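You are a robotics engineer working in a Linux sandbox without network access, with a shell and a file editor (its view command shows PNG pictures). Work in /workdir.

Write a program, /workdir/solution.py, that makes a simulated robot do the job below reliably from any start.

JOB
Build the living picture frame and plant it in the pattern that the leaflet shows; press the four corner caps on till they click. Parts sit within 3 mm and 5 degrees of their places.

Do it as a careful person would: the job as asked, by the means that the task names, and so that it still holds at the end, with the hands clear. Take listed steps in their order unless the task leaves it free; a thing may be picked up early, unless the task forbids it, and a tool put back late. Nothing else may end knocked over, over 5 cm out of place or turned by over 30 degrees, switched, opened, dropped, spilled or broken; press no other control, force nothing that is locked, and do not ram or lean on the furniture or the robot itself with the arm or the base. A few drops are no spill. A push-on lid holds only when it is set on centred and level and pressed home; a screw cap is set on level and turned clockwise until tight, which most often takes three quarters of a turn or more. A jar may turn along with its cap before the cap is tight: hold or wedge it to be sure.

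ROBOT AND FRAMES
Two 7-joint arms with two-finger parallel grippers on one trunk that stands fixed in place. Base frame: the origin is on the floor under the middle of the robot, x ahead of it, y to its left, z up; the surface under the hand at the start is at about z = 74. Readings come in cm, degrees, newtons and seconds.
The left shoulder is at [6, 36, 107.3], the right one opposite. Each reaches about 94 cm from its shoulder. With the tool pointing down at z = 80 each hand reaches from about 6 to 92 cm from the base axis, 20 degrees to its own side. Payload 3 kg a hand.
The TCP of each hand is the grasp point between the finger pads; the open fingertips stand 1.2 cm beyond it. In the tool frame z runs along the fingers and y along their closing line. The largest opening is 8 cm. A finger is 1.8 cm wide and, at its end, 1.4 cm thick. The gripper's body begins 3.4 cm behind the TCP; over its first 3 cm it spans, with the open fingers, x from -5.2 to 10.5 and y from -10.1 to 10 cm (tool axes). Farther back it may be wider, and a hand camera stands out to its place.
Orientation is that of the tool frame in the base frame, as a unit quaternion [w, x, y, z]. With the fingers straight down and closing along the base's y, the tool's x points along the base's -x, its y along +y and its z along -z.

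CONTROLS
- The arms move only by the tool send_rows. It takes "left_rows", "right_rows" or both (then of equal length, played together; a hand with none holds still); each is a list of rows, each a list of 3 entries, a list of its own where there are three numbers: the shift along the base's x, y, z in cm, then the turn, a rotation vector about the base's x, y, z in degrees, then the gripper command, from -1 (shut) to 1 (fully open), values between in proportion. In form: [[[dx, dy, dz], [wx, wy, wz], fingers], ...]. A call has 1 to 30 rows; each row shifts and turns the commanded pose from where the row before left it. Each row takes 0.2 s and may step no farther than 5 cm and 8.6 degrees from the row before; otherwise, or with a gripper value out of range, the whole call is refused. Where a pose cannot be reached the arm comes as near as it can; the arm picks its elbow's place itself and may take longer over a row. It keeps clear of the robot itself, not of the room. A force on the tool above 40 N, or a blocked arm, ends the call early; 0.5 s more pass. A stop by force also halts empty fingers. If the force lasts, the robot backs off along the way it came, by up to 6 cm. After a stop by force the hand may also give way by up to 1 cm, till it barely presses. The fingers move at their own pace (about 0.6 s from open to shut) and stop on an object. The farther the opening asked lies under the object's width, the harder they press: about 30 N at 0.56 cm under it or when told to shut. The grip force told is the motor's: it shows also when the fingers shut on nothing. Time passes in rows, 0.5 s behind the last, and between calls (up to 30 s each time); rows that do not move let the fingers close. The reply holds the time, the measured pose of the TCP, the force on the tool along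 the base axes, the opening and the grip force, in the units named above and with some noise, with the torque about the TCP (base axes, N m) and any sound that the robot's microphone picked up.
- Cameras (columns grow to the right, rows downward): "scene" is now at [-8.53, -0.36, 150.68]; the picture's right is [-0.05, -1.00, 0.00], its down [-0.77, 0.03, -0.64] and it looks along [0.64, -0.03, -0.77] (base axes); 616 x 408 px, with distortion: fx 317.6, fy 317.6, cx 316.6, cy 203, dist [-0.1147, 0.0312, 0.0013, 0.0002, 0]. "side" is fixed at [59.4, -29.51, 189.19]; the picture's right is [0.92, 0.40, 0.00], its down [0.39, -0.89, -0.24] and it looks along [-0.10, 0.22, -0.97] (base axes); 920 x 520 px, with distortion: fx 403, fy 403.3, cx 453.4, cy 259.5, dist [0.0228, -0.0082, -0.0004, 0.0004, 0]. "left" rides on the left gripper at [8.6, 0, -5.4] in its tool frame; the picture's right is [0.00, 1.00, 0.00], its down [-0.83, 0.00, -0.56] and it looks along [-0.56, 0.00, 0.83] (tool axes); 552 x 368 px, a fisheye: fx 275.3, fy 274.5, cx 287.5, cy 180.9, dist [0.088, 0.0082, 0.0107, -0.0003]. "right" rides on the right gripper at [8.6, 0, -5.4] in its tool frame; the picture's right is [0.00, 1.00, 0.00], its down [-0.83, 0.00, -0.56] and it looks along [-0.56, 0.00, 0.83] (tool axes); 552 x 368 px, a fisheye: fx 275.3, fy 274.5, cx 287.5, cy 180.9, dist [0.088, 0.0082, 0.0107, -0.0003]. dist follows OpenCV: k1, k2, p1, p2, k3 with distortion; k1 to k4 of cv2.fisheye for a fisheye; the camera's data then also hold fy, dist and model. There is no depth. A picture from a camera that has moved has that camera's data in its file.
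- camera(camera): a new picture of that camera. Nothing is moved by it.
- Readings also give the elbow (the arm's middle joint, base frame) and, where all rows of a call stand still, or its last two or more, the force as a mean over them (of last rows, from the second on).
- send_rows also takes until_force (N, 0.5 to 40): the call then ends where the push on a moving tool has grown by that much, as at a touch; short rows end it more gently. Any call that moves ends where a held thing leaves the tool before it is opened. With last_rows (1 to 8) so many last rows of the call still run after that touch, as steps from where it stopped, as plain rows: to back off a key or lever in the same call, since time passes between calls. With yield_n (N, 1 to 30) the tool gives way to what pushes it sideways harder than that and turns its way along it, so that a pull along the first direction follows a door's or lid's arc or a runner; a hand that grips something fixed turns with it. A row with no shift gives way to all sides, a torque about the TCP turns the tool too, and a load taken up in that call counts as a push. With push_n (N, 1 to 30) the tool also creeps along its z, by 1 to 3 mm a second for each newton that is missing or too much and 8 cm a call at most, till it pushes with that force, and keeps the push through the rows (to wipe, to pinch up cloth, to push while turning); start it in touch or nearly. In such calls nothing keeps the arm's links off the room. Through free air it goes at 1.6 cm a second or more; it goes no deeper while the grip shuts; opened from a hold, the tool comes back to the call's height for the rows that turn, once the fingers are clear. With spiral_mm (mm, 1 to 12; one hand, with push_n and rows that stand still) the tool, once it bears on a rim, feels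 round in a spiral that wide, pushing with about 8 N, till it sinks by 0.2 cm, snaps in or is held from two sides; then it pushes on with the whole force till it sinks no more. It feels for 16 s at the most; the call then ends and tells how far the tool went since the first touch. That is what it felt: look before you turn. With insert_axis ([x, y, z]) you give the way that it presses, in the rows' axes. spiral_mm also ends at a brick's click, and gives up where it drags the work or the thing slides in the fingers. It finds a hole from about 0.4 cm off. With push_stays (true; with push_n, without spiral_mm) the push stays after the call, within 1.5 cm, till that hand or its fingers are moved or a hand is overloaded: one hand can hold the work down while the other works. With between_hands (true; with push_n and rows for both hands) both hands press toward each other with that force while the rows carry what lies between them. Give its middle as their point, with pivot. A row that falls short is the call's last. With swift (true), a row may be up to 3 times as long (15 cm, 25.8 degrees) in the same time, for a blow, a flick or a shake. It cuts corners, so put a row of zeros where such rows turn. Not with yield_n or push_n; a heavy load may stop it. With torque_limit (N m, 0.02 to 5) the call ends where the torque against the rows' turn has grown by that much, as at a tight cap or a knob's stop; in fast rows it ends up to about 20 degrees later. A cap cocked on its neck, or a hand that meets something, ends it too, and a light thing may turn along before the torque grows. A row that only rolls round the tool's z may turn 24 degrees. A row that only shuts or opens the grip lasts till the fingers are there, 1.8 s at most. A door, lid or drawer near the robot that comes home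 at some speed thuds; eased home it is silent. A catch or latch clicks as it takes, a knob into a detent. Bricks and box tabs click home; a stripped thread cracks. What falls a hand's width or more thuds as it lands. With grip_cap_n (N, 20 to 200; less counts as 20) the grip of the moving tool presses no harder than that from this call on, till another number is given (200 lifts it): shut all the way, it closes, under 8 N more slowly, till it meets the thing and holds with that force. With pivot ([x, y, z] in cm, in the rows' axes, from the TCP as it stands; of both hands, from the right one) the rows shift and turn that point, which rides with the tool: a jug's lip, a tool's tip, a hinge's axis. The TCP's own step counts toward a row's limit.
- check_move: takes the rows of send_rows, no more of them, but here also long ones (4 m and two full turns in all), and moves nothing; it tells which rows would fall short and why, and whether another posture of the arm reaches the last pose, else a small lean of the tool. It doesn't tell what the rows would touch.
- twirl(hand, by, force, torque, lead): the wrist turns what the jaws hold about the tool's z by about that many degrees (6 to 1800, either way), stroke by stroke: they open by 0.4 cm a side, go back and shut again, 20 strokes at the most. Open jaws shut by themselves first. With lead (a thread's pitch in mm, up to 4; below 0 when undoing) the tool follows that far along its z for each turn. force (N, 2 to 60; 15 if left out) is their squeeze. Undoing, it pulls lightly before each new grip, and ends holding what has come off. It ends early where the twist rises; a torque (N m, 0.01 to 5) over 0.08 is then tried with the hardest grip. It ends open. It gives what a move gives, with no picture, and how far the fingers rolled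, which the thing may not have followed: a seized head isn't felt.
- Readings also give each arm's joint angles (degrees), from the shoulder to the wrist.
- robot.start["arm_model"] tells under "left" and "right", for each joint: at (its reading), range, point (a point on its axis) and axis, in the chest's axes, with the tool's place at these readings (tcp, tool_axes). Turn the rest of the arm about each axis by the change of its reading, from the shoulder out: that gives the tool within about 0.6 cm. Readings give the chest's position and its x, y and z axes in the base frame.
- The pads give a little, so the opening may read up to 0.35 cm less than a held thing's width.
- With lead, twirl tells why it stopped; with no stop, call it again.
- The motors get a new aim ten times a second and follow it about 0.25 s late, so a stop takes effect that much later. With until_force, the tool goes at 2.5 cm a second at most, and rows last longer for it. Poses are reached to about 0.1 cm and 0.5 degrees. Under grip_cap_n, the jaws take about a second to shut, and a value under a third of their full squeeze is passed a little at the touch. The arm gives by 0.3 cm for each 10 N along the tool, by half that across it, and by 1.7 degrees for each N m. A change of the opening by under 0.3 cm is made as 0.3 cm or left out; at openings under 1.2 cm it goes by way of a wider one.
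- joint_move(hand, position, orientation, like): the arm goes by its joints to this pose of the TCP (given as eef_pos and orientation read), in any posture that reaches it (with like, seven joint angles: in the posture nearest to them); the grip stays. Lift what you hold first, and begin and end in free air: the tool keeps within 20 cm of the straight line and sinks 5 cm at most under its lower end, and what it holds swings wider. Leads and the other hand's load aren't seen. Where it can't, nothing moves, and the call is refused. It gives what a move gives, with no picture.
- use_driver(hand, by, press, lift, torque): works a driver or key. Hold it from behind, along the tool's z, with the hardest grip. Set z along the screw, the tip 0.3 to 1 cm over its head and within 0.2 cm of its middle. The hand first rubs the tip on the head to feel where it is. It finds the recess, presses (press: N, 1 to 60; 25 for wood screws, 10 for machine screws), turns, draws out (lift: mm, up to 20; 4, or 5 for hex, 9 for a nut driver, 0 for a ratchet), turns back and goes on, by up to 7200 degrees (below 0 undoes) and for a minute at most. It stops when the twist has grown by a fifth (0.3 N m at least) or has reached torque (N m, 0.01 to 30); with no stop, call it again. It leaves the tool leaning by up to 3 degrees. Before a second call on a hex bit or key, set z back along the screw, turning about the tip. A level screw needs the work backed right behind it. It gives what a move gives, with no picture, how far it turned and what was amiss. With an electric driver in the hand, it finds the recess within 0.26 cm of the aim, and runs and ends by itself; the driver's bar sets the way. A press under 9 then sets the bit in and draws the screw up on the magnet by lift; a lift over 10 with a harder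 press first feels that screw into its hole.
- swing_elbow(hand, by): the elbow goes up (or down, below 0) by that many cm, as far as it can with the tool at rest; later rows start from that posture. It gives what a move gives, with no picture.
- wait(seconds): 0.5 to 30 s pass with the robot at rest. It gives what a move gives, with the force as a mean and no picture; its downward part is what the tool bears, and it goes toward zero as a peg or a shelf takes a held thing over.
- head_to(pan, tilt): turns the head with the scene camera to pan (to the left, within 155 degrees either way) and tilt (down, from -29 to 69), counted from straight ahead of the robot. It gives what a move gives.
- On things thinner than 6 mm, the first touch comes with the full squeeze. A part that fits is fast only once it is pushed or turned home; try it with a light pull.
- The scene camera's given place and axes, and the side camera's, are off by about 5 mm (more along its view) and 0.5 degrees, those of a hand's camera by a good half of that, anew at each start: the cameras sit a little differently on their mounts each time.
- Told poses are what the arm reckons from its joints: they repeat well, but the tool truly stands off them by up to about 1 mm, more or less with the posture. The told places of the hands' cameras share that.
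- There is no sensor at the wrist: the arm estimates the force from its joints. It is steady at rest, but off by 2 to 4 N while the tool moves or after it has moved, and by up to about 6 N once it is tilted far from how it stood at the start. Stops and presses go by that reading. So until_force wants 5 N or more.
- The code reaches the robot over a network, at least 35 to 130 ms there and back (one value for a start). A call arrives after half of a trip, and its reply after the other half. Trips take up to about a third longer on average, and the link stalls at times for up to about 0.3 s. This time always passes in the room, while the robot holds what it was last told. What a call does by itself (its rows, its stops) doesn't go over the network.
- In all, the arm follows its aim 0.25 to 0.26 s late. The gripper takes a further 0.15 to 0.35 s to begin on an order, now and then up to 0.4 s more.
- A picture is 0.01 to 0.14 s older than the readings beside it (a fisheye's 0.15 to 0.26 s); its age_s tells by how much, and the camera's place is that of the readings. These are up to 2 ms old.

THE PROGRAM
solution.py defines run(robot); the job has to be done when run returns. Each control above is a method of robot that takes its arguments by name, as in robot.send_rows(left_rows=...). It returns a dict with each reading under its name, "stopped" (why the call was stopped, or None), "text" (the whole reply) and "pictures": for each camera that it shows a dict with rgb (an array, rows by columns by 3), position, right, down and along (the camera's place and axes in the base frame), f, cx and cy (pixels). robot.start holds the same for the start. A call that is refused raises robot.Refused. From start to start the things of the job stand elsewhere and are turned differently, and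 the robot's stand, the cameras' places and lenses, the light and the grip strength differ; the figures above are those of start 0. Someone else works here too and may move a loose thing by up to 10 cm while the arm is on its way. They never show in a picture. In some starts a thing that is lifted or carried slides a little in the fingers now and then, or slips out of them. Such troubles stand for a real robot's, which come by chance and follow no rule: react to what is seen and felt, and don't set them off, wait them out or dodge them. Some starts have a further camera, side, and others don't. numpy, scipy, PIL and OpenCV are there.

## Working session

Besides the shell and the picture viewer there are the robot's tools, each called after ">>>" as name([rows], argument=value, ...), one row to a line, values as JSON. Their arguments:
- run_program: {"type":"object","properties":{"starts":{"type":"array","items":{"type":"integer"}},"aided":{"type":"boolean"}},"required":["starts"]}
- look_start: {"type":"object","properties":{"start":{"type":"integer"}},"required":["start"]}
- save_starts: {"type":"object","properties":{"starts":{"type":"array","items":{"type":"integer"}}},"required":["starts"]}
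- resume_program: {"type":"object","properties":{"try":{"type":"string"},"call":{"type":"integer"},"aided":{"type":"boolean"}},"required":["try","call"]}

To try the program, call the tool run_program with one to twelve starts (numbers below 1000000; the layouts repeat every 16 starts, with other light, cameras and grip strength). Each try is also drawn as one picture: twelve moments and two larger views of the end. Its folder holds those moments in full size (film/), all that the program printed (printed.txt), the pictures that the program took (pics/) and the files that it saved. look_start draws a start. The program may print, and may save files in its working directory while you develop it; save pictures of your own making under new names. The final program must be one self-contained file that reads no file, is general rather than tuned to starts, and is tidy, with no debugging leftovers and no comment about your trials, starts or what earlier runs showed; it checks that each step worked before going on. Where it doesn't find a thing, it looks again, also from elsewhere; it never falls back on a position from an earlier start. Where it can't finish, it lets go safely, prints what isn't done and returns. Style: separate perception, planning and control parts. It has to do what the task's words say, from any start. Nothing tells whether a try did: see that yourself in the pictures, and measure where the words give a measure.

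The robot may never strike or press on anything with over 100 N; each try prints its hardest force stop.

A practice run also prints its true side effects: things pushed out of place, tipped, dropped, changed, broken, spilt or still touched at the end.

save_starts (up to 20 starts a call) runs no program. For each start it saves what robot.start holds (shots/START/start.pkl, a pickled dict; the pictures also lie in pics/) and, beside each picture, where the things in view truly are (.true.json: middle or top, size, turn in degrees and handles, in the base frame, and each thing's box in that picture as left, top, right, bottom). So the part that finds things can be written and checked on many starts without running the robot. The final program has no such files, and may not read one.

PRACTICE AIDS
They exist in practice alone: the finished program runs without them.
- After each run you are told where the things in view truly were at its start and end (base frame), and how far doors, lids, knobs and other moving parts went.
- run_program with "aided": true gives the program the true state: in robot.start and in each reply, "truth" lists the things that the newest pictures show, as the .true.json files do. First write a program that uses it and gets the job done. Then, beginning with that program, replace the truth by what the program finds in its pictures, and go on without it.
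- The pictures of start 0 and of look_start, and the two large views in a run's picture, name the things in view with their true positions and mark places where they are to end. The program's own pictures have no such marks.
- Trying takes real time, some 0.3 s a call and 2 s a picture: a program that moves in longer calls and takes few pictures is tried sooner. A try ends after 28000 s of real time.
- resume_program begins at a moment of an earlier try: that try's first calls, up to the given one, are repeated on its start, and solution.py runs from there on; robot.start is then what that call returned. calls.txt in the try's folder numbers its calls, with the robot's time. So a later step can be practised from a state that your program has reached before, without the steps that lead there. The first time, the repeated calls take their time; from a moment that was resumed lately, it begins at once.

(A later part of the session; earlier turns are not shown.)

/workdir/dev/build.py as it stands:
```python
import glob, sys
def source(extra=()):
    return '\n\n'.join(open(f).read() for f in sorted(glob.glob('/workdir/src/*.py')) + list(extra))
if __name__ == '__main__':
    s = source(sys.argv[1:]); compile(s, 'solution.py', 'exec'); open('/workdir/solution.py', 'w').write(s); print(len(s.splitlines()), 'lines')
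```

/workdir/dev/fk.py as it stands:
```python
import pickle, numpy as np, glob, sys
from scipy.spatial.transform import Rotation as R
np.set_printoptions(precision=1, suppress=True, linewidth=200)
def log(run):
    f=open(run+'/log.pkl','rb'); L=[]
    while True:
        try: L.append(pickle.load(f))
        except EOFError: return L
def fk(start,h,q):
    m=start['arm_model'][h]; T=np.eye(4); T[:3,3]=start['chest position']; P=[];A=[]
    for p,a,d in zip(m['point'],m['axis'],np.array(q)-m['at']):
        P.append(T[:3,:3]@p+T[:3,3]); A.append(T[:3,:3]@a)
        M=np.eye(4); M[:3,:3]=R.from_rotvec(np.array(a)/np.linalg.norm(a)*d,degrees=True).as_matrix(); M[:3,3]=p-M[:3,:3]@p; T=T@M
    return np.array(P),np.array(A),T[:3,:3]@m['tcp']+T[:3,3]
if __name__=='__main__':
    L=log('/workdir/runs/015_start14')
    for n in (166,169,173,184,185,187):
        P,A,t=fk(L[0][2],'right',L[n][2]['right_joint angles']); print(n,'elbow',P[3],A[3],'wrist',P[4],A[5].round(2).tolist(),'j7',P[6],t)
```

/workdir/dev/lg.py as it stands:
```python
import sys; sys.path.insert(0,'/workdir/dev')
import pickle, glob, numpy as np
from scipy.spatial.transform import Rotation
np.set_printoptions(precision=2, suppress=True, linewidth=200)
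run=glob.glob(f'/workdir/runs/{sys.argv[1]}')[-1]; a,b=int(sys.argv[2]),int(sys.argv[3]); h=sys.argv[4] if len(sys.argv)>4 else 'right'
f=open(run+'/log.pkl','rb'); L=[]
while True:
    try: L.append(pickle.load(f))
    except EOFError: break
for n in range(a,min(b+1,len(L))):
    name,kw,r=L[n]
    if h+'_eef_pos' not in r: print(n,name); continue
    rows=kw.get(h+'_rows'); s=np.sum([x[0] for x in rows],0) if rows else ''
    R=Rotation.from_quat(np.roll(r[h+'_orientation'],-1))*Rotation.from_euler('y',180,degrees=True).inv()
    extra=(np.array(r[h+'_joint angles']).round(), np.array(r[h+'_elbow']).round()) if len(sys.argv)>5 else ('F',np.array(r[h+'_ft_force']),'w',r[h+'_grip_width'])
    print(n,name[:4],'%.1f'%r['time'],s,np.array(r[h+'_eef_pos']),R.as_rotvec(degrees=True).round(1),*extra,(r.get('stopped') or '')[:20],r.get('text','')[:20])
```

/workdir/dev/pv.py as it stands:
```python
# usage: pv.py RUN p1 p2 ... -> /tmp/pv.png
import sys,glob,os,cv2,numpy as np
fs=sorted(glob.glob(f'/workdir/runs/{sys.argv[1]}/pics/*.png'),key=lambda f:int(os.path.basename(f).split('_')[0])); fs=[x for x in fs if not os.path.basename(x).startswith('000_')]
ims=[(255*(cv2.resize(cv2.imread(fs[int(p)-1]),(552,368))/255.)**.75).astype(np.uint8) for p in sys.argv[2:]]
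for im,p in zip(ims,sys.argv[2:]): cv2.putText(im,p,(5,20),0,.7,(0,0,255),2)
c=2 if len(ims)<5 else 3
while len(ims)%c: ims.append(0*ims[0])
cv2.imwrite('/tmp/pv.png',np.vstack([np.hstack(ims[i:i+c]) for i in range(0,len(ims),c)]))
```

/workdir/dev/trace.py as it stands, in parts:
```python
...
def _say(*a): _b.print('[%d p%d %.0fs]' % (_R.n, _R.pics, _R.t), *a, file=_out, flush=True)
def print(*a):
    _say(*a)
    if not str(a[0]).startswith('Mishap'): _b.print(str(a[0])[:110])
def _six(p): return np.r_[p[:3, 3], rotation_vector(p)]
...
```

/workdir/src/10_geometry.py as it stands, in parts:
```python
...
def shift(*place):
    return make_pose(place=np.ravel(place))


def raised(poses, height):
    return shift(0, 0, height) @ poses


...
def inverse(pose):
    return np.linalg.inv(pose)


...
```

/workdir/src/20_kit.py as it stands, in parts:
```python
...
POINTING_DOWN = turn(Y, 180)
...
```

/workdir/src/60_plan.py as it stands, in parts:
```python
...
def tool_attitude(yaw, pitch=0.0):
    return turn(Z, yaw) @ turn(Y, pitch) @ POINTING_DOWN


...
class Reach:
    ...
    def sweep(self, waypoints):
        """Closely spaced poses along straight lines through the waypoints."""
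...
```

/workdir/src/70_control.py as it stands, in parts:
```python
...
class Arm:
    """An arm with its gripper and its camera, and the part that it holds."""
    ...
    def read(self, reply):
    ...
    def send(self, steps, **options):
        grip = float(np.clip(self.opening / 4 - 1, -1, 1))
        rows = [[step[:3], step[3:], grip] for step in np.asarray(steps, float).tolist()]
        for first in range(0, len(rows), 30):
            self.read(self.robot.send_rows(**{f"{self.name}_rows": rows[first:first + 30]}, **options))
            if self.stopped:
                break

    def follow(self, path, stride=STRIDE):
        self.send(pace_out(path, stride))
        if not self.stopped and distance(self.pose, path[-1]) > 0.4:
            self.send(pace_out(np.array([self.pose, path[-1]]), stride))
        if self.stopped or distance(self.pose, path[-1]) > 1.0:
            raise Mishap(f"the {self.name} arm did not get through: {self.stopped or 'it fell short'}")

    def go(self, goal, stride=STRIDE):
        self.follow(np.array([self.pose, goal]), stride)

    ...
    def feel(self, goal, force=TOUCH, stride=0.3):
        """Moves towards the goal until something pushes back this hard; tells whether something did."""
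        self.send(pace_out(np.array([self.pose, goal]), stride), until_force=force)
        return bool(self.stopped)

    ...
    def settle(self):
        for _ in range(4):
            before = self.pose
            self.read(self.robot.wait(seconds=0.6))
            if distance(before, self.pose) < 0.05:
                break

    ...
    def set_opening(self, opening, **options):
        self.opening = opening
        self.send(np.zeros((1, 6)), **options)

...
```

>>> resume_program(try="015_start14", call=165, aided=true)

```text
start 14: the program ran to its end; ended at 295 s after 16 calls; force stops 0; side effects: none; picture: runs/016_start14/film.png
truly, at the start (base frame, cm): long frame side middle [65.0, -19.0, 76.9], turned 0.0 degrees; short frame side middle [65.4, -47.8, 75.0], turned -171.0 degrees; long frame side middle [65.0, -24.5, 76.9], turned 0.0 degrees; short frame side middle [68.2, -34.5, 76.9], turned -90.0 degrees; long divider middle [51.5, 0.5, 76.8], turned -90.0 degrees; short divider middle [54.5, -31.0, 76.6], turned 0.0 degrees; short divider middle [54.5, -35.5, 76.6], turned 0.0 degrees; short divider middle [54.5, -40.0, 76.6], turned 0.0 degrees; purple echeveria plug middle [67.6, 27.5, 77.8], turned 139.0 degrees; blue echeveria plug middle [75.8, 29.7, 77.8], turned -154.0 degrees; golden sedum plug middle [73.9, 19.4, 77.9], turned 120.0 degrees; houseleek plug middle [73.5, 40.5, 77.8], turned 166.0 degrees; houseleek plug middle [85.0, 27.1, 77.8], turned 126.0 degrees; golden sedum plug middle [49.9, 46.9, 77.6], turned -117.0 degrees; blue echeveria plug middle [83.6, 35.3, 77.8], turned 28.0 degrees; purple echeveria plug middle [80.9, 46.5, 77.6], turned 137.0 degrees
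truly, at the end (base frame, cm): long frame side middle [60.6, 0.5, 78.1], turned 90.0 degrees; short frame side middle [65.4, -47.8, 75.0], turned -171.0 degrees; long frame side middle [73.4, 0.5, 78.1], turned 90.0 degrees; short frame side middle [67.0, 12.8, 78.1], turned 180.0 degrees; long divider middle [51.5, 0.5, 76.8], turned -90.0 degrees; short divider middle [54.5, -31.0, 76.6], turned 0.0 degrees; short divider middle [54.5, -35.5, 76.6], turned 0.0 degrees; short divider middle [54.5, -40.0, 76.6], turned 0.0 degrees; purple echeveria plug middle [67.6, 27.5, 77.8], turned 139.0 degrees; blue echeveria plug middle [75.8, 29.7, 77.8], turned -154.0 degrees; golden sedum plug middle [73.9, 19.4, 77.9], turned 120.0 degrees; houseleek plug middle [73.5, 40.5, 77.8], turned 166.0 degrees; houseleek plug middle [85.0, 27.1, 77.8], turned 126.0 degrees; golden sedum plug middle [49.9, 46.9, 77.6], turned -117.0 degrees; blue echeveria plug middle [83.6, 35.3, 77.8], turned 28.0 degrees; purple echeveria plug middle [80.9, 46.5, 77.6], turned 137.0 degrees
```

```bash
cd /workdir; cat runs/016_start14/trace.txt | cut -c1-220
```

```text
[2 p0 255s] free [ 69.97 -42.15  92.11   0.34  -0.23   0.11] [ 0.3  0.8 -0.1] [-0.09, 0.03, 0.02] [-2.8, 25.9, -3.0, 105.7, 2.3, 48.3, -7.1]
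[3 p0 261s] touch True
[4 p0 263s] wall [ 69.97 -49.11  92.08  -0.    -0.23   0.11] [0.2 1.4 0.2] [-0.17, 0.08, -0.05] [-7.5, 27.6, -4.5, 103.1, 2.8, 49.2, -13.4]
[7 p0 270s] free [ 70.02 -41.97  92.02   0.25  -0.13  89.84] [ 0.7 -0.1 -0.8] [0.09, 0.06, 0.04] [-16.0, 26.6, 11.6, 105.4, -6.6, 48.8, -91.0]
[8 p0 276s] touch True
[9 p0 278s] wall [ 70.06 -48.25  92.01  -0.     0.    89.84] [-0.3  1.9  0.2] [0.05, 0.06, -0.02] [-20.1, 27.9, 10.3, 103.1, -6.3, 49.5, -96.6]
[12 p0 285s] free [ 58.71 -41.97  86.07   0.8  -10.11   9.19] [ 0.   0.3 -1.2] [-0.01, -0.01, 0.0] [-7.6, 15.3, 1.4, 138.0, 8.0, 17.1, -23.0]
[13 p0 291s] touch True
[14 p0 293s] wall [ 58.63 -48.87  86.04   0.34  -9.99   9.19] [ 0.  -0.1 -0.2] [0.09, 0.14, -0.01] [-14.5, 16.7, 1.0, 135.4, 10.1, 18.7, -32.0]
[16 p1 295s] END cpu 1 MB 97
```

```bash
cd /workdir; cat > dev/ex7.py <<'E'
def _run(robot):
    arm = Arm(robot, 'right')
    def rep(tag):
        r = robot.wait(seconds=1.5); arm.read(r); _say(tag, _six(arm.pose @ inverse(POINTING_DOWN)), arm.force, r['right_moment'], r['right_joint angles'])
    def to(p): arm.follow(arm.reach.sweep([arm.pose, p]))
    for yaw, x, z, pitch in ((-90, 70, 92, 0), (-90, 50, 92, 0), (-90, 85, 92, 0), (-90, 40, 95, 0)):
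        to(shift(x, -42, z) @ tool_attitude(yaw, pitch)); rep('free')
        _say('touch', arm.feel(shift(0, -16, 0) @ arm.pose, 10, stride=0.3)); arm.send([(0,-0.1,0,0,0,0)]); rep('wall')
        arm.go(shift(0, 5, 0) @ arm.pose, 1.0)
E
python3 dev/build.py dev/trace.py dev/ex7.py
```

```text
2355 lines
```

>>> resume_program(try="015_start14", call=165, aided=true)

```text
start 14: the program ran to its end; ended at 327 s after 29 calls; force stops 0; side effects: none; picture: runs/017_start14/film.png
truly, at the start (base frame, cm): long frame side middle [65.0, -19.0, 76.9], turned 0.0 degrees; short frame side middle [65.4, -47.8, 75.0], turned -171.0 degrees; long frame side middle [65.0, -24.5, 76.9], turned 0.0 degrees; short frame side middle [68.2, -34.5, 76.9], turned -90.0 degrees; long divider middle [51.5, 0.5, 76.8], turned -90.0 degrees; short divider middle [54.5, -31.0, 76.6], turned 0.0 degrees; short divider middle [54.5, -35.5, 76.6], turned 0.0 degrees; short divider middle [54.5, -40.0, 76.6], turned 0.0 degrees; purple echeveria plug middle [67.6, 27.5, 77.8], turned 139.0 degrees; blue echeveria plug middle [75.8, 29.7, 77.8], turned -154.0 degrees; golden sedum plug middle [73.9, 19.4, 77.9], turned 120.0 degrees; houseleek plug middle [73.5, 40.5, 77.8], turned 166.0 degrees; houseleek plug middle [85.0, 27.1, 77.8], turned 126.0 degrees; golden sedum plug middle [49.9, 46.9, 77.6], turned -117.0 degrees; blue echeveria plug middle [83.6, 35.3, 77.8], turned 28.0 degrees; purple echeveria plug middle [80.9, 46.5, 77.6], turned 137.0 degrees
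truly, at the end (base frame, cm): long frame side middle [60.6, 0.5, 78.1], turned 90.0 degrees; short frame side middle [65.4, -47.8, 75.0], turned -171.0 degrees; long frame side middle [73.4, 0.5, 78.1], turned 90.0 degrees; short frame side middle [67.0, 12.8, 78.1], turned 180.0 degrees; long divider middle [51.5, 0.5, 76.8], turned -90.0 degrees; short divider middle [54.5, -31.0, 76.6], turned 0.0 degrees; short divider middle [54.5, -35.5, 76.6], turned 0.0 degrees; short divider middle [54.5, -40.0, 76.6], turned 0.0 degrees; purple echeveria plug middle [67.6, 27.5, 77.8], turned 139.0 degrees; blue echeveria plug middle [75.8, 29.7, 77.8], turned -154.0 degrees; golden sedum plug middle [73.9, 19.4, 77.9], turned 120.0 degrees; houseleek plug middle [73.5, 40.5, 77.8], turned 166.0 degrees; houseleek plug middle [85.0, 27.1, 77.8], turned 126.0 degrees; golden sedum plug middle [49.9, 46.9, 77.6], turned -117.0 degrees; blue echeveria plug middle [83.6, 35.3, 77.8], turned 28.0 degrees; purple echeveria plug middle [80.9, 46.5, 77.6], turned 137.0 degrees
```

```bash
cd /workdir; cat runs/017_start14/trace.txt | grep -v free | cut -c1-220; python3 - <<'E'
import sys,os; sys.path.insert(0,'/workdir/dev')
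from fk import *
L0=log('runs/015_start14'); L=log('runs/017_start14')
for n,(k,kw,r) in enumerate(L):
    if k=='wait':
        P,A,t=fk(L0[0][2],'right',r['right_joint angles']); print(n,'elbow',P[3],'wrist',P[4],A[5].round(2).tolist(),'j7',P[6],t)
E
```

```text
[4 p0 265s] touch True
[6 p0 268s] wall [ 69.93 -53.98  92.1   -0.13  -0.76 -90.  ] [-0.4  4.1 -0.4] [-0.2, 0.06, 0.13] [3.6, 31.1, -21.8, 100.2, 13.9, 50.9, 65.9]
[11 p0 284s] touch True
[13 p0 287s] wall [ 49.98 -53.94  92.02  -0.38   0.   -90.  ] [-1.1  4.4 -0.3] [-0.22, -0.02, -0.06] [8.0, 2.1, -30.1, 141.6, 1.4, 36.8, 66.9]
[18 p0 302s] touch False
[20 p0 305s] wall [ 84.85 -52.91  92.     0.25  -0.25 -90.  ] [ 0.5  1.5 -1.4] [-0.08, 0.07, 0.07] [-8.9, 71.6, -12.1, 26.4, 11.6, 82.2, 75.8]
[25 p0 323s] touch True
[27 p0 325s] wall [ 39.89 -53.99  94.99   0.    -0.51 -90.  ] [ 0.   4.7 -0.5] [-0.27, -0.05, 0.01] [-0.5, -19.3, -29.3, 157.1, -14.7, 40.4, 72.9]
[29 p1 327s] END cpu 0 MB 97
2 elbow [ 27.5 -33.9 131.8] wrist [ 61.2 -40.  112.7] [0.22, 0.97, -0.01] j7 [ 69.9 -42.  102. ] [ 69.9 -42.1  92. ]
6 elbow [ 29.  -37.6 130.4] wrist [ 61.8 -50.2 112.7] [0.41, 0.91, -0.0] j7 [ 69.9 -53.8 102.1] [ 69.9 -53.9  92.1]
9 elbow [ 12.6 -37.6 139.2] wrist [ 41.4 -41.1 112.8] [0.11, 0.99, 0.0] j7 [ 50.1 -42.  102. ] [ 50.1 -42.   92. ]
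13 elbow [ 14.8 -38.9 138.6] wrist [ 42.  -50.5 112.7] [0.39, 0.92, -0.0] j7 [ 50. -54. 102.] [ 49.9 -54.   92. ]
16 elbow [ 37.4 -36.5 116.1] wrist [ 76.3 -40.6 112.7] [0.16, 0.99, 0.0] j7 [ 85. -42. 102.] [ 85. -42.  92.]
20 elbow [ 37.9 -42.7 109.6] wrist [ 76.2 -50.8 112.7] [0.25, 0.97, 0.0] j7 [ 84.8 -53.  102. ] [ 84.8 -53.   92. ]
23 elbow [ -0.3 -39.5 139.2] wrist [ 31.1 -41.8 115.6] [0.02, 1.0, -0.0] j7 [ 39.9 -42.  105. ] [ 39.9 -42.   95. ]
27 elbow [  2.3 -40.  139.5] wrist [ 31.4 -51.3 115.6] [0.3, 0.96, -0.0] j7 [ 39.9 -53.9 105. ] [ 39.9 -54.   95. ]
```

```bash
cd /workdir; grep -h "^\[.*\] mat" runs/01[135]*/trace.txt | cut -c1-80 | awk '{$1="";$2="";$3="";print}' | sort | uniq -c; cat dev/plugerr.py; python3 dev/plugerr.py 015 v; python3 dev/plugerr.py 013 ; python3 dev/plugerr.py 011
```

```text
      1    mat [-20.88 34.62 -44.88 44.88]
      1    mat [-20.88 34.88 -45.12 44.88]
      4    mat [-21.12 34.62 -44.88 44.88]
      1    mat [-21.12 34.62 -44.88 45.12]
      2    mat [-21.12 34.88 -44.88 44.88]
      2    mat [-21.12 34.88 -44.88 45.12]
      2    mat [-21.12 34.88 -45.12 44.88]
      1    mat [-21.12 35.12 -45.12 45.12]
import sys,re; sys.path.insert(0,'/workdir/dev')
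import pickle, glob, numpy as np
np.set_printoptions(precision=2, suppress=True, linewidth=200)
def log(run):
    f=open(run+'/log.pkl','rb'); L=[]
    while True:
        try: L.append(pickle.load(f))
        except EOFError: return L
E=[]
for run in sorted(sum((glob.glob(f'/workdir/runs/{a}*') for a in sys.argv[1:] if a!='v'),[])):
    L=log(run); T=L[-1][2].get('truth')
    if not T: continue
    T=T['things'] if isinstance(T,dict) else T
    by=lambda n:[t for t in T if n in t['name']]
    sides=by('frame side'); c=np.mean([t['centre'] for t in sides],0)
    tr=open(run+'/trace.txt').read(); 
    if 'built and planted' not in tr: continue
    yaw=float((re.findall(r'\]   board .*\[(.*?)\]\n',tr) or ['0'])[-1].split()[-1])
    R=np.array([[np.cos(np.radians(yaw)),np.sin(np.radians(yaw))],[-np.sin(np.radians(yaw)),np.cos(np.radians(yaw))]])
    for blk in tr.split('PLAN')[1:]:
        m=re.match(r'.*plug \[.*?t(\d+) -> \w+ plug at x (\S+), y (\S+) of the board (.*)',blk)
        if not m or 'examine True' not in blk: continue
        s=np.array([float(m[2]),float(m[3])]); t=min(by('plug'),key=lambda t:np.linalg.norm(R@(np.array(t['centre'])-c)[:2]-s))
        e=R@(np.array(t['centre'])-c)[:2]-s; E.append(e)
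        g=lambda k:re.sub(' +',' ',re.findall(k+r' (.*)',blk)[-1])
        if 'v' in sys.argv: print(run[14:],s,e,'t'+m[1],m[4][0],m[4].split('yaw')[1],'| held',g('held')[:38],'| ex',g('examine')[7:26])
E=np.array(E); print(len(E),'mean',E.mean(0),'sd',E.std(0),'largest',np.sort(np.linalg.norm(E,axis=1))[-6:])
015_start0 [2.9 8.7] [-0.03  0.08] t0 l  38>-1 tilt 0>0 | held [ 0.04 0.01 -0.01 -0.1 -0.36 0.09] sup | ex [-0.14 -0.02 -0.01]
015_start0 [2.9 2.9] [0.02 0.08] t0 l  7>-1 tilt 0>0 | held [ 0.02 0.02 -0. -0.07 -0.23 0.09] sup  | ex [-0.21 -0.06 -0. ] 
015_start0 [ 2.9 -2.9] [-0.03  0.27] t0 l  -1>-1 tilt 0>0 | held [-0. 0.02 -0.01 -0.11 -0.13 0.13] sup  | ex [-0.12 -0. -0. ] [0
015_start0 [ 2.9 -8.7] [0.02 0.18] t0 l  0>-1 tilt 0>0 | held [ 0.03 0.01 -0.01 -0.1 -0.02 0.11] sup | ex [-0.12 -0. -0. ] [0
015_start0 [-2.9  8.7] [-0.03  0.22] t0 l  -47>-1 tilt 0>0 | held [-0.03 0.02 -0.02 -0.12 -0.2 0.09] sup | ex [-0.01 0.07 -0. ] [
015_start0 [-2.9  2.9] [0.02 0.03] t0 l  46>-1 tilt 0>0 | held [-0.01 0.02 0.01 -0.06 -0.21 0.13] sup | ex [-0.02 0. -0. ] [0.
015_start0 [-2.9 -2.9] [0.07 0.33] t0 l  16>-1 tilt 0>0 | held [-0. 0.01 -0.02 -0.04 -0.23 -0.01] sup | ex [-0.01 0.04 -0. ] [
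015_start0 [-2.9 -8.7] [0.02 0.12] t0 l  -87>-1 tilt 0>0 | held [-0.03 0.02 -0.01 -0.15 -0.16 0.13] su | ex [ 0. 0.02 -0. ] [0.
015_start15 [2.9 8.7] [-0.08  0.08] t0 l  -85>2 tilt 10>10 | held [-0.01 0. 0. -0.03 -0.38 0.03] sup 0.7 | ex [-0.11 -0.08 -0. ] 
015_start15 [2.9 2.9] [-0.16  0.38] t14 l  17>2 tilt 20>20 | held [-0.27 0.01 0.18 0.02 7.15 0. ] sup 0. | ex [ 0.04 -0.05 0.01] 
015_start15 [ 2.9 -2.9] [-0.17  0.08] t0 l  -21>2 tilt 30>30 | held [-0.13 0.01 0.12 -0.05 0.63 -0. ] sup  | ex [0.09 0.02 0. ] [0.
015_start15 [ 2.9 -8.7] [-0.16  0.08] t0 r  -0>2 tilt 0>0 | held [-0.04 -0. 0.02 0.03 -0.08 0.04] sup 0 | ex [-0.14 0.03 -0.01] 
015_start15 [-2.9  2.9] [-0.07  0.18] t0 l  0>2 tilt 10>10 | held [ 0.01 -0. -0. 0.03 -0.47 -0.02] sup 0 | ex [0.02 0.06 0. ] [0.
015_start15 [-2.9 -2.9] [0.04 0.47] t0 l  17>2 tilt 20>20 | held [-0.03 0. 0.03 -0.01 0.3 0. ] sup 0.69 | ex [-0. 0.03 -0. ] [0.
015_start15 [-2.9 -8.7] [-0.07  0.07] t0 l  44>2 tilt 30>30 | held [-0.01 0.01 0.01 -0.09 0.21 0.05] sup  | ex [-0.01 0.03 -0. ] [
015_start15 [-2.9  8.7] [0.02 0.08] t0 r  46>2 tilt 0>0 | held [-0.02 -0.01 0.01 0.1 0.31 -0. ] sup 0 | ex [0.04 0. 0. ] [0.04
015_start3 [2.9 8.7] [-0.03 -0.02] t0 l  -7>-0 tilt 0>0 | held [-0.02 0.01 -0. -0.07 0.04 0.03] sup 0 | ex [-0.13 0.04 -0.01] 
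015_start3 [2.9 2.9] [-0.08  0.07] t0 l  -10>-0 tilt 0>0 | held [-0.05 0.02 0.01 -0.08 0.19 0.05] sup  | ex [-0.18 0. 0. ] [0.1
015_start3 [ 2.9 -2.9] [-0.03  0.07] t0 l  -0>-0 tilt 0>0 | held [-0.05 0.02 -0.01 -0.06 -0.15 0.08] su | ex [-0.14 0. -0. ] [0.
015_start3 [ 2.9 -8.7] [ 0.03 -0.02] t0 l  -27>-0 tilt 0>0 | held [-0.04 0.01 -0.02 -0.02 0.2 0.02] sup  | ex [-0.12 -0.01 -0. ] 
015_start3 [-2.9  8.7] [-0.03  0.02] t0 l  44>-0 tilt 0>0 | held [-0.02 0.02 0. -0.06 0.28 0.04] sup 0. | ex [ 0.01 0.02 -0. ] [
015_start3 [-2.9  2.9] [-0.08  0.02] t0 l  -32>-0 tilt 0>0 | held [-0.06 0.02 0.02 -0.12 0.38 0.07] sup  | ex [ 0.01 0.07 -0. ] [
015_start3 [-2.9 -2.9] [-0.03  0.02] t0 l  26>-0 tilt 0>0 | held [-0.05 0.02 -0.01 -0.03 0.11 -0.01] su | ex [ 0.02 -0.02 -0. ] 
015_start3 [-2.9 -8.7] [ 0.03 -0.08] t12 l  73>-0 tilt 12>0 | held [-0.04 0.01 -0.02 -0.08 0.64 0.05] sup | ex [ 0.03 -0.02 -0. ] 
24 mean [-0.03  0.12] sd [0.06 0.13] largest [0.19 0.23 0.28 0.33 0.42 0.47]
8 mean [ 0.05 -0.03] sd [0.09 0.05] largest [0.04 0.08 0.09 0.11 0.19 0.19]
16 mean [0.09 0.01] sd [0.09 0.09] largest [0.13 0.13 0.13 0.23 0.27 0.34]
```

```bash
cd /workdir; cat > dev/plughist.py <<'E'
import sys; sys.path.insert(0,'/workdir/dev')
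from fk import *
np.set_printoptions(precision=2)
L=log('runs/'+sys.argv[1]); seen={}
for n,(k,kw,r) in enumerate(L):
    T=r.get('truth')
    if k!='camera' or not T: continue
    T=T['things'] if isinstance(T,dict) else T
    sides=[t for t in T if 'frame side' in t['name']]
    if len(sides)<4: continue
    c=np.mean([t['centre'] for t in sides],0)
    for t in T:
        p=np.array(t['centre'])-c
        if any(w in t['name'] for w in sys.argv[2:]) and abs(p[0])<7 and abs(p[1])<12:
            key=(t['name'],round(p[0]/2.9),round(p[1]/2.9)); v=(*np.round(t['centre'],1),t['yaw'],t['tilt'])
            if seen.get(key)!=v: print(n,t['name'][:8],p,t['yaw'],t['tilt'],'c',c[:2]); seen[key]=v
E
python3 dev/plughist.py 015_start0 plug | tail -30; echo;  python3 dev/plughist.py 015_start15 plug "short div" | tail -40
```

```text
459 purple e [3.03 8.75 7.7 ] -1.0 1 c [57.17 -4.65]
469 purple e [3.03 8.75 0.9 ] 0.0 0 c [57.17 -4.65]
483 blue ech [2.93 3.05 7.6 ] 180.0 0 c [57.17 -4.65]
493 blue ech [2.93 2.95 0.9 ] 180.0 0 c [57.17 -4.65]
493 purple e [2.93 8.75 0.9 ] -1.0 0 c [57.17 -4.65]
509 golden s [ 2.93 -2.75  7.8 ] -91.0 1 c [57.17 -4.65]
519 golden s [ 2.83 -2.85  1.  ] -91.0 0 c [57.17 -4.65]
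533 houselee [ 2.73 -8.55  7.7 ] -90.0 0 c [57.17 -4.65]
543 houselee [ 2.83 -8.55  0.9 ] -90.0 0 c [57.17 -4.65]
543 golden s [ 2.83 -2.65  1.  ] -90.0 0 c [57.17 -4.65]
557 houselee [-2.77  8.95  7.6 ] 179.0 0 c [57.17 -4.65]
567 houselee [-2.88  8.85  0.9 ] 179.0 0 c [57.17 -4.65]
580 golden s [-2.88  2.95  7.7 ] 90.0 0 c [57.17 -4.65]
590 golden s [-2.85  2.95  1.  ] 90.0 0 c [57.15 -4.65]
590 houselee [-2.85  8.95  0.9 ] 180.0 0 c [57.15 -4.65]
604 blue ech [-2.95 -2.75  7.6 ] 90.0 0 c [57.15 -4.65]
614 blue ech [-2.85 -2.75  0.9 ] 90.0 0 c [57.15 -4.65]
627 purple e [-2.95 -8.55  7.6 ] 179.0 1 c [57.15 -4.65]
637 purple e [-2.95 -8.55  0.9 ] 180.0 0 c [57.15 -4.65]
637 blue ech [-2.85 -2.55  0.9 ] 89.0 0 c [57.15 -4.65]

375 short di [0.02 0.15 6.5 ] 2.0 0 c [72.58 -9.65]
383 short di [ 0.    0.05 -0.1 ] 2.0 0 c [72.6  -9.65]
388 short di [ 0.    0.05 -0.3 ] 2.0 0 c [72.6  -9.65]
401 short di [-0.2   5.85  6.4 ] 2.0 1 c [72.6  -9.65]
409 short di [-0.2   5.75  0.  ] 2.0 0 c [72.6  -9.65]
414 short di [-0.2   5.75 -0.3 ] 2.0 0 c [72.6  -9.65]
428 short di [-0.2  5.8 -0.3] 2.0 0 c [72.6 -9.6]
428 short di [ 0.3 -5.9  5.5] 2.0 4 c [72.6 -9.6]
435 short di [ 0.25 -5.7   0.1 ] 2.0 5 c [72.65 -9.6 ]
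438 short di [ 0.23 -5.7   1.8 ] 2.0 5 c [72.67 -9.6 ]
442 short di [ 0.23 -5.8   6.6 ] 2.0 3 c [72.67 -9.6 ]
450 short di [-0.08  0.1  -0.3 ] 2.0 0 c [72.67 -9.6 ]
450 short di [ 0.12 -5.8  -0.3 ] 2.0 0 c [72.67 -9.6 ]
455 short di [ 0.03 -5.7  -0.3 ] 2.0 0 c [72.67 -9.6 ]
470 purple e [2.53 8.9  7.6 ] 92.0 0 c [72.67 -9.6 ]
481 purple e [2.53 8.7  0.9 ] 92.0 0 c [72.67 -9.6 ]
494 blue ech [3.03 3.   7.4 ] 91.0 6 c [72.67 -9.6 ]
504 blue ech [2.73 3.   0.9 ] 91.0 0 c [72.67 -9.6 ]
517 golden s [ 3.03 -2.8   7.6 ] -179.0 0 c [72.67 -9.6 ]
527 short di [-0.08  0.17 -0.3 ] 2.0 0 c [72.67 -9.57]
527 short di [-0.27  5.87 -0.3 ] 4.0 0 c [72.67 -9.57]
527 blue ech [2.62 3.37 0.9 ] 94.0 0 c [72.67 -9.57]
527 golden s [ 2.83 -2.73  1.  ] -179.0 0 c [72.67 -9.57]
527 purple e [2.53 8.88 0.9 ] 93.0 0 c [72.67 -9.57]
544 houselee [ 3.12 -8.53  7.6 ] -88.0 0 c [72.67 -9.57]
554 houselee [ 3.03 -8.53  0.9 ] -88.0 0 c [72.67 -9.57]
594 golden s [-3.17  2.87  7.7 ] 1.0 0 c [72.67 -9.57]
604 golden s [-3.08  2.77  1.  ] 2.0 0 c [72.67 -9.57]
621 blue ech [-2.67 -2.83  7.6 ] 92.0 1 c [72.67 -9.57]
631 golden s [-3.08  2.97  1.  ] 2.0 0 c [72.67 -9.57]
631 blue ech [-2.88 -2.93  0.9 ] 92.0 0 c [72.67 -9.57]
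644 purple e [-2.67 -8.73  7.6 ] -88.0 0 c [72.67 -9.57]
654 short di [-0.08  0.07 -0.3 ] -1.0 0 c [72.67 -9.57]
654 short di [-0.27  5.87 -0.3 ] 3.0 0 c [72.67 -9.57]
654 short di [ 0.23 -5.73 -0.3 ] 2.0 0 c [72.67 -9.57]
654 purple e [-2.67 -8.73  0.9 ] -89.0 0 c [72.67 -9.57]
654 blue ech [-2.77 -2.53  0.9 ] 89.0 0 c [72.67 -9.57]
698 houselee [-3.17  8.57  7.6 ] -87.0 0 c [72.67 -9.57]
708 houselee [-3.17  8.67  0.9 ] -88.0 0 c [72.67 -9.57]
```

```bash
cd /workdir; python3 - <<'E'
import sys; sys.path.insert(0,'/workdir/dev')
from fk import *
L=log('runs/015_start0'); T=L[0][2]['truth']; T=T['things'] if isinstance(T,dict) else T
for t in T:
    if 'plug' in t['name']: print({k:v for k,v in t.items() if k not in('box','boxes')})
E
cat > dev/ex7.py <<'E'
def _run(robot):
    T = robot.start['truth']; T = T['things'] if isinstance(T, dict) else T
    plugs = [t for t in T if 'plug' in t['name'] and t['tilt'] < 1]
    arm = Arm(robot, 'left'); right = Arm(robot, 'right')
    def to(a, p): a.follow(a.reach.sweep([a.pose, p]))
    to(right, shift(37, -38, 103) @ POINTING_DOWN)
    done = set()
    def room(t): return min(np.linalg.norm(np.subtract(t['centre'], o['centre'])[:2]) for o in plugs if o is not t)
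    for t in sorted(plugs, key=room, reverse=True):
        if t['name'] in done: continue
        done.add(t['name']); c = np.array(t['centre'])
        for turned in (0, 90, 35):
            yaw = (t['yaw'] + turned + 70) % 180 - 70; out = []
            top = shift(c[0], c[1], 74.9 + 1.2) @ tool_attitude(yaw)
            arm.opening = 5.2; to(arm, raised(top, 9))
            for h in (5.7, 5.4, 5.1, 4.8, 4.5, 4.1, 3.6):
                arm.go(raised(top, h), 1.0); arm.set_opening(0.0, grip_cap_n=20); arm.settle(); out.append(arm.width); arm.set_opening(5.2)
            arm.go(raised(top, 9)); _say(t['name'], turned, out)
E
python3 dev/build.py dev/trace.py dev/ex7.py
```

```text
{'name': 'purple echeveria plug', 'centre': [56.4, 15.6, 77.8], 'size': [4.6, 4.6, 5.8], 'yaw': 93.0, 'tilt': 0, 'foot_top_z': [74.9, 80.7]}
{'name': 'blue echeveria plug', 'centre': [41.2, 38.5, 77.8], 'size': [4.6, 4.6, 5.8], 'yaw': 105.0, 'tilt': 0, 'foot_top_z': [74.9, 80.7]}
{'name': 'golden sedum plug', 'centre': [65.8, 14.0, 77.9], 'size': [4.6, 4.6, 6.0], 'yaw': 136.0, 'tilt': 0, 'foot_top_z': [74.9, 80.9]}
{'name': 'houseleek plug', 'centre': [46.5, 17.4, 77.8], 'size': [4.6, 4.6, 5.7], 'yaw': -90.0, 'tilt': 0, 'foot_top_z': [74.9, 80.6]}
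{'name': 'houseleek plug', 'centre': [48.9, 36.6, 77.8], 'size': [4.6, 4.6, 5.7], 'yaw': 134.0, 'tilt': 0, 'foot_top_z': [74.9, 80.6]}
{'name': 'golden sedum plug', 'centre': [46.5, 26.2, 77.9], 'size': [4.6, 4.6, 6.0], 'yaw': -90.0, 'tilt': 0, 'foot_top_z': [74.9, 80.9]}
{'name': 'blue echeveria plug', 'centre': [67.9, 25.2, 77.8], 'size': [4.6, 4.6, 5.8], 'yaw': -173.0, 'tilt': 0, 'foot_top_z': [74.9, 80.7]}
{'name': 'purple echeveria plug', 'centre': [70.2, 35.8, 77.8], 'size': [4.6, 4.6, 5.8], 'yaw': 38.0, 'tilt': 0, 'foot_top_z': [74.9, 80.7]}
2364 lines
```

>>> run_program(starts=[0], aided=true)

```text
start 0: the program ran to its end; ended at 194 s after 134 calls; force stops 1, the hardest at 44 N; side effects: none; picture: runs/018_start0/film.png
truly, at the start (base frame, cm): long frame side middle [55.0, -24.0, 76.9], turned 0.0 degrees; short frame side middle [75.6, -44.7, 76.9], turned 178.0 degrees; long frame side middle [55.0, -29.5, 76.9], turned 0.0 degrees; short frame side middle [61.5, -40.2, 76.9], turned 0.0 degrees; long divider middle [41.5, -4.5, 76.8], turned -90.0 degrees; short divider middle [44.5, -36.0, 76.6], turned 0.0 degrees; short divider middle [44.5, -40.5, 76.6], turned 0.0 degrees; short divider middle [44.5, -45.0, 76.6], turned 0.0 degrees; purple echeveria plug middle [56.4, 15.6, 77.8], turned 93.0 degrees; blue echeveria plug middle [41.2, 38.5, 77.8], turned 105.0 degrees; golden sedum plug middle [65.8, 14.0, 77.9], turned 136.0 degrees; houseleek plug middle [46.5, 17.4, 77.8], turned -90.0 degrees; houseleek plug middle [48.9, 36.6, 77.8], turned 134.0 degrees; golden sedum plug middle [46.5, 26.2, 77.9], turned -90.0 degrees; blue echeveria plug middle [67.9, 25.2, 77.8], turned -173.0 degrees; purple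 echeveria plug middle [70.2, 35.8, 77.8], turned 38.0 degrees
truly, at the end (base frame, cm): long frame side middle [55.0, -24.0, 76.9], turned 0.0 degrees; short frame side middle [75.6, -44.7, 76.9], turned 178.0 degrees; long frame side middle [55.0, -29.5, 76.9], turned 0.0 degrees; short frame side middle [61.5, -40.2, 76.9], turned 0.0 degrees; long divider middle [41.5, -4.5, 76.8], turned -90.0 degrees; short divider middle [44.5, -36.0, 76.6], turned 0.0 degrees; short divider middle [44.5, -40.5, 76.6], turned 0.0 degrees; short divider middle [44.5, -45.0, 76.6], turned 0.0 degrees; purple echeveria plug middle [56.4, 15.6, 77.8], turned 93.0 degrees; blue echeveria plug middle [41.2, 38.5, 77.8], turned 105.0 degrees; golden sedum plug middle [65.8, 14.0, 77.9], turned 136.0 degrees; houseleek plug middle [46.5, 17.4, 77.8], turned -90.0 degrees; houseleek plug middle [48.9, 36.6, 77.8], turned 134.0 degrees; golden sedum plug middle [46.5, 26.2, 77.9], turned -90.0 degrees; blue echeveria plug middle [69.4, 27.5, 77.8], turned 174.0 degrees; purple echeveria plug middle [70.2, 36.6, 77.8], turned 20.0 degrees
CRASH Mishap('the left arm did not get through: stopped in row 3 (left hand): the force on the tool passed its limit at 44 N (the readings are from after th
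```

```bash
cd /workdir; cat runs/018_start0/trace.txt | cut -c1-220; tail -5 runs/018_start0/printed.txt
```

```text
[32 p0 46s] blue echeveria plug 0 [0.0, 0.0, 2.12, 3.04, 3.08, 3.1, 3.08]
[62 p0 87s] blue echeveria plug 90 [0.0, 2.68, 2.68, 3.46, 3.46, 3.44, 3.44]
[81 p0 116s] !! [] stopped in row 1 (left hand): the held thing left the tool; the commanded pose is now the measured one
[92 p0 131s] blue echeveria plug 35 [0.0, 0.0, 1.88, 2.38, 0.0, 0.0, 0.0]
[123 p0 175s] purple echeveria plug 0 [0.0, 0.0, 1.6, 1.58, 3.32, 3.3, 3.32]
[134 p0 194s] !! [] stopped in row 3 (left hand): the force on the tool passed its limit at 44 N (the readings are from after the stop); the commanded pose is now the measured one
[134 p0 194s] Traceback (most recent call last):
  File "solution.py", line 2340, in run
    _run(_R)
    ~~~~^^^^
  File "solution.py", line 2363, in _run
    arm.go(raised(top, h), 1.0); arm.set_opening(0.0, grip_cap_n=20); arm.settle(); out.append(arm.width); arm.set_opening(5.2)
    ~~~~~~^^^^^^^^^^^^^^^^^^^^^
  File "solution.py", line 1730, in go
    self.follow(np.array([self.pose, goal]), stride)
    ~~~~~~~~~~~^^^^^^^^^^^^^^^^^^^^^^^^^^^^^^^^^^^^^
  File "solution.py", line 1727, in follow
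    raise Mishap(f"the {self.name} arm did not get through: {self.stopped or 'it fell short'}")
<run_path>.Mishap: the left arm did not get through: stopped in row 3 (left hand): the force on the tool passed its limit at 44 N (the readings are from after the stop); the commanded pose is now the measured one

[134 p0 194s] END cpu 1 MB 101
CRASH Mishap('the left arm did not get through: stopped in row 3 (left hand): the force on the tool passed its limit at 44 N (the readings are from after th
```

```bash
cd /workdir; python3 dev/lg.py 018_start0 120 134 left; python3 - <<'E'
import sys; sys.path.insert(0,'/workdir/dev')
from fk import *
for run in ('015_start0','015_start15'):
    L=log('runs/'+run); out=[]
    for n,(k,kw,r) in enumerate(L):
        if n>440 and 'left_rows' in kw and 4.0<L[n-1][2].get('left_grip_width',0)<4.6 and kw['left_rows'][0][2]>0: out.append((n,L[n-1][2]['left_grip_width'],round(4*(kw['left_rows'][0][2]+1),2),r['left_grip_width'],L[n+1][2]['left_grip_width']))
    print(out)
E
```

```text
120 send 171.2 [0. 0. 0.] [70.28 35.8  79.64] [-0.2 -0.1 38.5] F [ 0.8 -0.7  0.7] w 3.32  
121 wait 172.4  [70.28 35.8  79.64] [-0.2 -0.1 38.5] F [ 0.9 -0.7  0.6] w 3.32  
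122 send 173.6 [0. 0. 0.] [70.28 35.8  79.64] [-0.2 -0.1 38.5] F [ 1.  -0.8  0.6] w 5.2  
123 send 174.9 [-0.08  0.    5.46] [70.1  35.81 85.12] [ 0.4 -0.1 37.9] F [ 1.  -0.9  0.1] w 5.2  
124 send 178.3 [ 0.1  -0.01 -0.02] [70.3  35.84 85.11] [  0.1   0.1 -52.3] F [ 0.9 -0.7  0.9] w 5.2  
125 send 179.8 [-0.1  -0.04 -3.31] [70.22 35.76 81.83] [  0.1   0.2 -51.7] F [ 0.9 -2.7  1. ] w 5.2  
126 send 182.6 [0. 0. 0.] [70.16 35.81 81.9 ] [  0.    0.1 -51.8] F [ 0.8 -1.   4.3] w 0.0  
127 wait 183.8  [70.17 35.81 81.9 ] [  0.    0.1 -51.8] F [ 1.  -1.2  4.3] w 0.0  
128 send 185.1 [0. 0. 0.] [70.36 35.62 82.3 ] [  0.4  -0.1 -52.1] F [ 1.6 -3.4  9.2] w 5.18  
129 send 186.3 [-0.16  0.18 -0.8 ] [70.46 35.69 82.23] [  0.8  -0.9 -51.9] F [ 4.2 -5.9 21. ] w 5.2  
130 send 187.2 [-0.26  0.11 -0.73] [70.51 35.74 82.2 ] [  0.5  -0.8 -52.4] F [ 6.4 -7.1 31.8] w 5.2  
131 send 189.6 [0. 0. 0.] [70.13 36.11 81.77] [ -0.6   0.4 -51.7] F [-2.2 -0.5 29.1] w 0.0  
132 wait 190.8  [70.15 36.11 81.77] [ -0.6   0.4 -51.7] F [-2.  -0.4 29.2] w 0.0  
133 send 192.8 [0. 0. 0.] [70.32 36.05 82.32] [ -0.1  -0.4 -51.8] F [ 2.  -2.2 10.3] w 5.2  
134 send 193.9 [-0.12 -0.25 -1.12] [70.76 35.54 81.72] [  1.2  -1.2 -52.4] F [ 1.1 -1.8  1.4] w 5.2 stopped in row 3 (le 
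[(465, 4.48, 4.98, 4.98, 4.98), (489, 4.5, 5.0, 4.98, 4.98), (515, 4.48, 4.98, 4.98, 4.98), (539, 4.48, 4.98, 4.98, 4.98), (563, 4.48, 4.98, 4.98, 4.98), (586, 4.48, 4.98, 4.98, 4.98), (610, 4.48, 4.98, 4.98, 4.98), (633, 4.48, 4.98, 4.98, 4.98)]
[(476, 4.52, 5.02, 5.02, 5.02), (500, 4.52, 5.02, 5.02, 5.02), (523, 4.55, 5.05, 5.05, 5.05), (600, 4.52, 5.02, 5.02, 5.02), (627, 4.52, 5.02, 5.02, 5.02), (650, 4.52, 5.02, 5.02, 5.02), (669, 4.47, 4.92, 4.87, 4.87)]
```

```bash
cd /workdir; cat > dev/ex7.py <<'E'
def _run(robot):
    def things(r): T = r['truth']; return T['things'] if isinstance(T, dict) else T
    plugs = [t for t in things(robot.start) if 'plug' in t['name'] and t['tilt'] < 1]
    arm = Arm(robot, 'left'); right = Arm(robot, 'right')
    def to(a, p): a.follow(a.reach.sweep([a.pose, p]))
    to(right, shift(37, -38, 103) @ POINTING_DOWN)
    done = set()
    def room(t): return min(np.linalg.norm(np.subtract(t['centre'], o['centre'])[:2]) for o in plugs if o is not t)
    for t in sorted(plugs, key=room, reverse=True):
        if t['name'] in done or 'blue' in t['name']: continue
        done.add(t['name'])
        for turned in (0, 90):
            yaw = (t['yaw'] + turned + 70) % 180 - 70; out = []; c = np.array(t['centre'])
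            top = shift(c[0], c[1], 74.9 + 1.2) @ tool_attitude(yaw)
            arm.opening = 5.6; to(arm, raised(top, 9))
            for h in (5.3, 5.0, 4.7, 4.3):
                arm.go(raised(top, h), 1.0); arm.set_opening(0.0, grip_cap_n=20); arm.settle(); w = arm.width; arm.set_opening(5.6)
                t = min((o for o in things(robot.camera(camera='left')) if o['name'] == t['name']), key=lambda o: np.linalg.norm(np.subtract(o['centre'], c)))
                out.append((w, round(float((t['centre'] - c) @ top[:3, 1]), 2), t['yaw']))
            arm.go(raised(top, 9)); _say(t['name'], turned, out)
E
python3 dev/build.py dev/trace.py dev/ex7.py; cat > /tmp/short.txt <<'E'
E
```

```text
2366 lines
```

>>> run_program(starts=[0], aided=true)

```text
start 0: the program ran to its end; ended at 50 s after 38 calls; force stops 1, the hardest at 44 N; side effects: none; picture: runs/019_start0/film.png
truly, at the start (base frame, cm): long frame side middle [55.0, -24.0, 76.9], turned 0.0 degrees; short frame side middle [75.6, -44.7, 76.9], turned 178.0 degrees; long frame side middle [55.0, -29.5, 76.9], turned 0.0 degrees; short frame side middle [61.5, -40.2, 76.9], turned 0.0 degrees; long divider middle [41.5, -4.5, 76.8], turned -90.0 degrees; short divider middle [44.5, -36.0, 76.6], turned 0.0 degrees; short divider middle [44.5, -40.5, 76.6], turned 0.0 degrees; short divider middle [44.5, -45.0, 76.6], turned 0.0 degrees; purple echeveria plug middle [56.4, 15.6, 77.8], turned 93.0 degrees; blue echeveria plug middle [41.2, 38.5, 77.8], turned 105.0 degrees; golden sedum plug middle [65.8, 14.0, 77.9], turned 136.0 degrees; houseleek plug middle [46.5, 17.4, 77.8], turned -90.0 degrees; houseleek plug middle [48.9, 36.6, 77.8], turned 134.0 degrees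; golden sedum plug middle [46.5, 26.2, 77.9], turned -90.0 degrees; blue echeveria plug middle [67.9, 25.2, 77.8], turned -173.0 degrees; purple echeveria plug middle [70.2, 35.8, 77.8], turned 38.0 degrees
truly, at the end (base frame, cm): long frame side middle [55.0, -24.0, 76.9], turned 0.0 degrees; short frame side middle [75.6, -44.7, 76.9], turned 178.0 degrees; long frame side middle [55.0, -29.5, 76.9], turned 0.0 degrees; short frame side middle [61.5, -40.2, 76.9], turned 0.0 degrees; long divider middle [41.5, -4.5, 76.8], turned -90.0 degrees; short divider middle [44.5, -36.0, 76.6], turned 0.0 degrees; short divider middle [44.5, -40.5, 76.6], turned 0.0 degrees; short divider middle [44.5, -45.0, 76.6], turned 0.0 degrees; purple echeveria plug middle [56.4, 15.6, 77.8], turned 93.0 degrees; blue echeveria plug middle [41.2, 38.5, 77.8], turned 105.0 degrees; golden sedum plug middle [65.8, 14.0, 77.9], turned 136.0 degrees; houseleek plug middle [46.5, 17.4, 77.8], turned -90.0 degrees; houseleek plug middle [48.9, 36.6, 77.8], turned 134.0 degrees; golden sedum plug middle [46.5, 26.2, 77.9], turned -90.0 degrees; blue echeveria plug middle [67.9, 25.2, 77.8], turned -173.0 degrees; purple echeveria plug middle [71.1, 36.1, 77.8], turned 17.0 degrees
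CRASH Mishap('the left arm did not get through: stopped in row 2 (left hand): the force on the tool passed its limit at 44 N (the readings are from after th
```

```bash
cd /workdir; cat runs/019_start0/trace.txt | cut -c1-220
```

```text
[10 p1 18s] !! [] stopped in row 1 (left hand): the held thing left the tool; the commanded pose is now the measured one
[24 p4 31s] purple echeveria plug 0 [(0.0, 0.08, 29.0), (1.56, -0.09, 8.0), (3.32, -0.09, 8.0), (3.32, -0.01, 8.0)]
[38 p6 50s] !! [] stopped in row 2 (left hand): the force on the tool passed its limit at 44 N (the readings are from after the stop); the commanded pose is now the measured one
[38 p6 50s] Traceback (most recent call last):
  File "solution.py", line 2340, in run
    _run(_R)
    ~~~~^^^^
  File "solution.py", line 2363, in _run
    arm.go(raised(top, h), 1.0); arm.set_opening(0.0, grip_cap_n=20); arm.settle(); w = arm.width; arm.set_opening(5.6)
    ~~~~~~^^^^^^^^^^^^^^^^^^^^^
  File "solution.py", line 1730, in go
    self.follow(np.array([self.pose, goal]), stride)
    ~~~~~~~~~~~^^^^^^^^^^^^^^^^^^^^^^^^^^^^^^^^^^^^^
  File "solution.py", line 1727, in follow
    raise Mishap(f"the {self.name} arm did not get through: {self.stopped or 'it fell short'}")
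<run_path>.Mishap: the left arm did not get through: stopped in row 2 (left hand): the force on the tool passed its limit at 44 N (the readings are from after the stop); the commanded pose is now the measured one

[38 p6 50s] END cpu 0 MB 101
```

```bash
cd /workdir; python3 dev/lg.py 019_start0 25 38 left;  python3 dev/lg.py 019_start0 30 30 left j; python3 - <<'E'
import sys; sys.path.insert(0,'/workdir/dev')
from fk import *
L=log('runs/019_start0')
for n in range(26,39):
    r=L[n][2]
    if 'left_moment' in r: print(n,r['left_ft_force'],r['left_moment'])
E
python3 dev/pv.py 019_start0 5 6; ls runs/019_start0/film
```

```text
25 send 33.9 [ 0.39  0.35 -0.03] [70.6  36.1  85.11] [-0.3  0.  98.3] F [ 0.9 -1.   1.1] w 5.62  
26 send 35.7 [ 0.    0.   -3.71] [70.64 36.18 81.39] [-0.1  0.1 97.9] F [ 1.6 -0.4  2.3] w 5.62  
27 send 38.2 [0. 0. 0.] [70.67 36.09 81.57] [-0.1 -0.1 97.9] F [ 3.3 -2.2  3.1] w 1.64  
28 wait 39.4  [70.67 36.1  81.57] [-0.1 -0.3 97.9] F [ 3.2 -1.9  3.1] w 1.64  
29 send 40.5 [0. 0. 0.] [70.67 36.1  81.64] [-0.1 -0.1 98. ] F [ 0.7 -3.6  5.6] w 5.66  
30 camera
31 send 41.6 [-0.07  0.   -0.54] [70.65 36.   81.52] [ 0.4  0.5 98.1] F [-0.1 -3.6 13.9] w 5.68  
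32 send 42.5 [-0.05  0.1  -0.42] [70.7  36.03 81.54] [-0.   0.  97.9] F [-1.9 -4.5 21. ] w 5.7  
33 send 44.9 [0. 0. 0.] [70.83 36.27 81.48] [-0.6 -0.6 98. ] F [ 3.3 -1.6 18.6] w 1.66  
34 wait 46.0  [70.82 36.25 81.48] [-0.6 -0.6 98. ] F [ 2.7 -1.6 18.8] w 1.64  
35 send 48.2 [0. 0. 0.] [70.83 36.23 81.69] [-0.4 -0.5 98. ] F [ 1.3 -1.3  2.9] w 5.64  
36 camera
37 send 49.5 [-0.23 -0.13 -0.89] [70.34 35.87 81.29] [ 0.9  1.2 97.5] F [-7.3 -6.5 33.4] w 5.8  
38 send 50.4 [ 0.26  0.23 -0.49] [70.48 35.95 81.07] [ 1.   0.9 98.1] F [ 2.1 -0.8  0.5] w 5.64 stopped in row 2 (le 
30 camera
26 [1.6, -0.4, 2.3] [0.01, 0.31, -0.09]
27 [3.3, -2.2, 3.1] [0.1, 0.48, -0.24]
28 [3.2, -1.9, 3.1] [0.1, 0.48, -0.24]
29 [0.7, -3.6, 5.6] [0.23, 0.38, -0.25]
31 [-0.1, -3.6, 13.9] [0.09, 0.68, -0.11]
32 [-1.9, -4.5, 21.0] [0.18, 0.77, -0.06]
33 [3.3, -1.6, 18.6] [0.37, 0.33, 0.03]
34 [2.7, -1.6, 18.8] [0.38, 0.33, 0.02]
35 [1.3, -1.3, 2.9] [0.06, 0.3, -0.18]
37 [-7.3, -6.5, 33.4] [0.34, 1.28, 0.02]
38 [2.1, -0.8, 0.5] [0.19, 0.2, 0.03]
00_0s.png
01_6s.png
02_11s.png
03_18s.png
04_23s.png
05_28s.png
06_28s.png
07_34s.png
08_39s.png
09_45s.png
10_50s.png
11_50s.png
```

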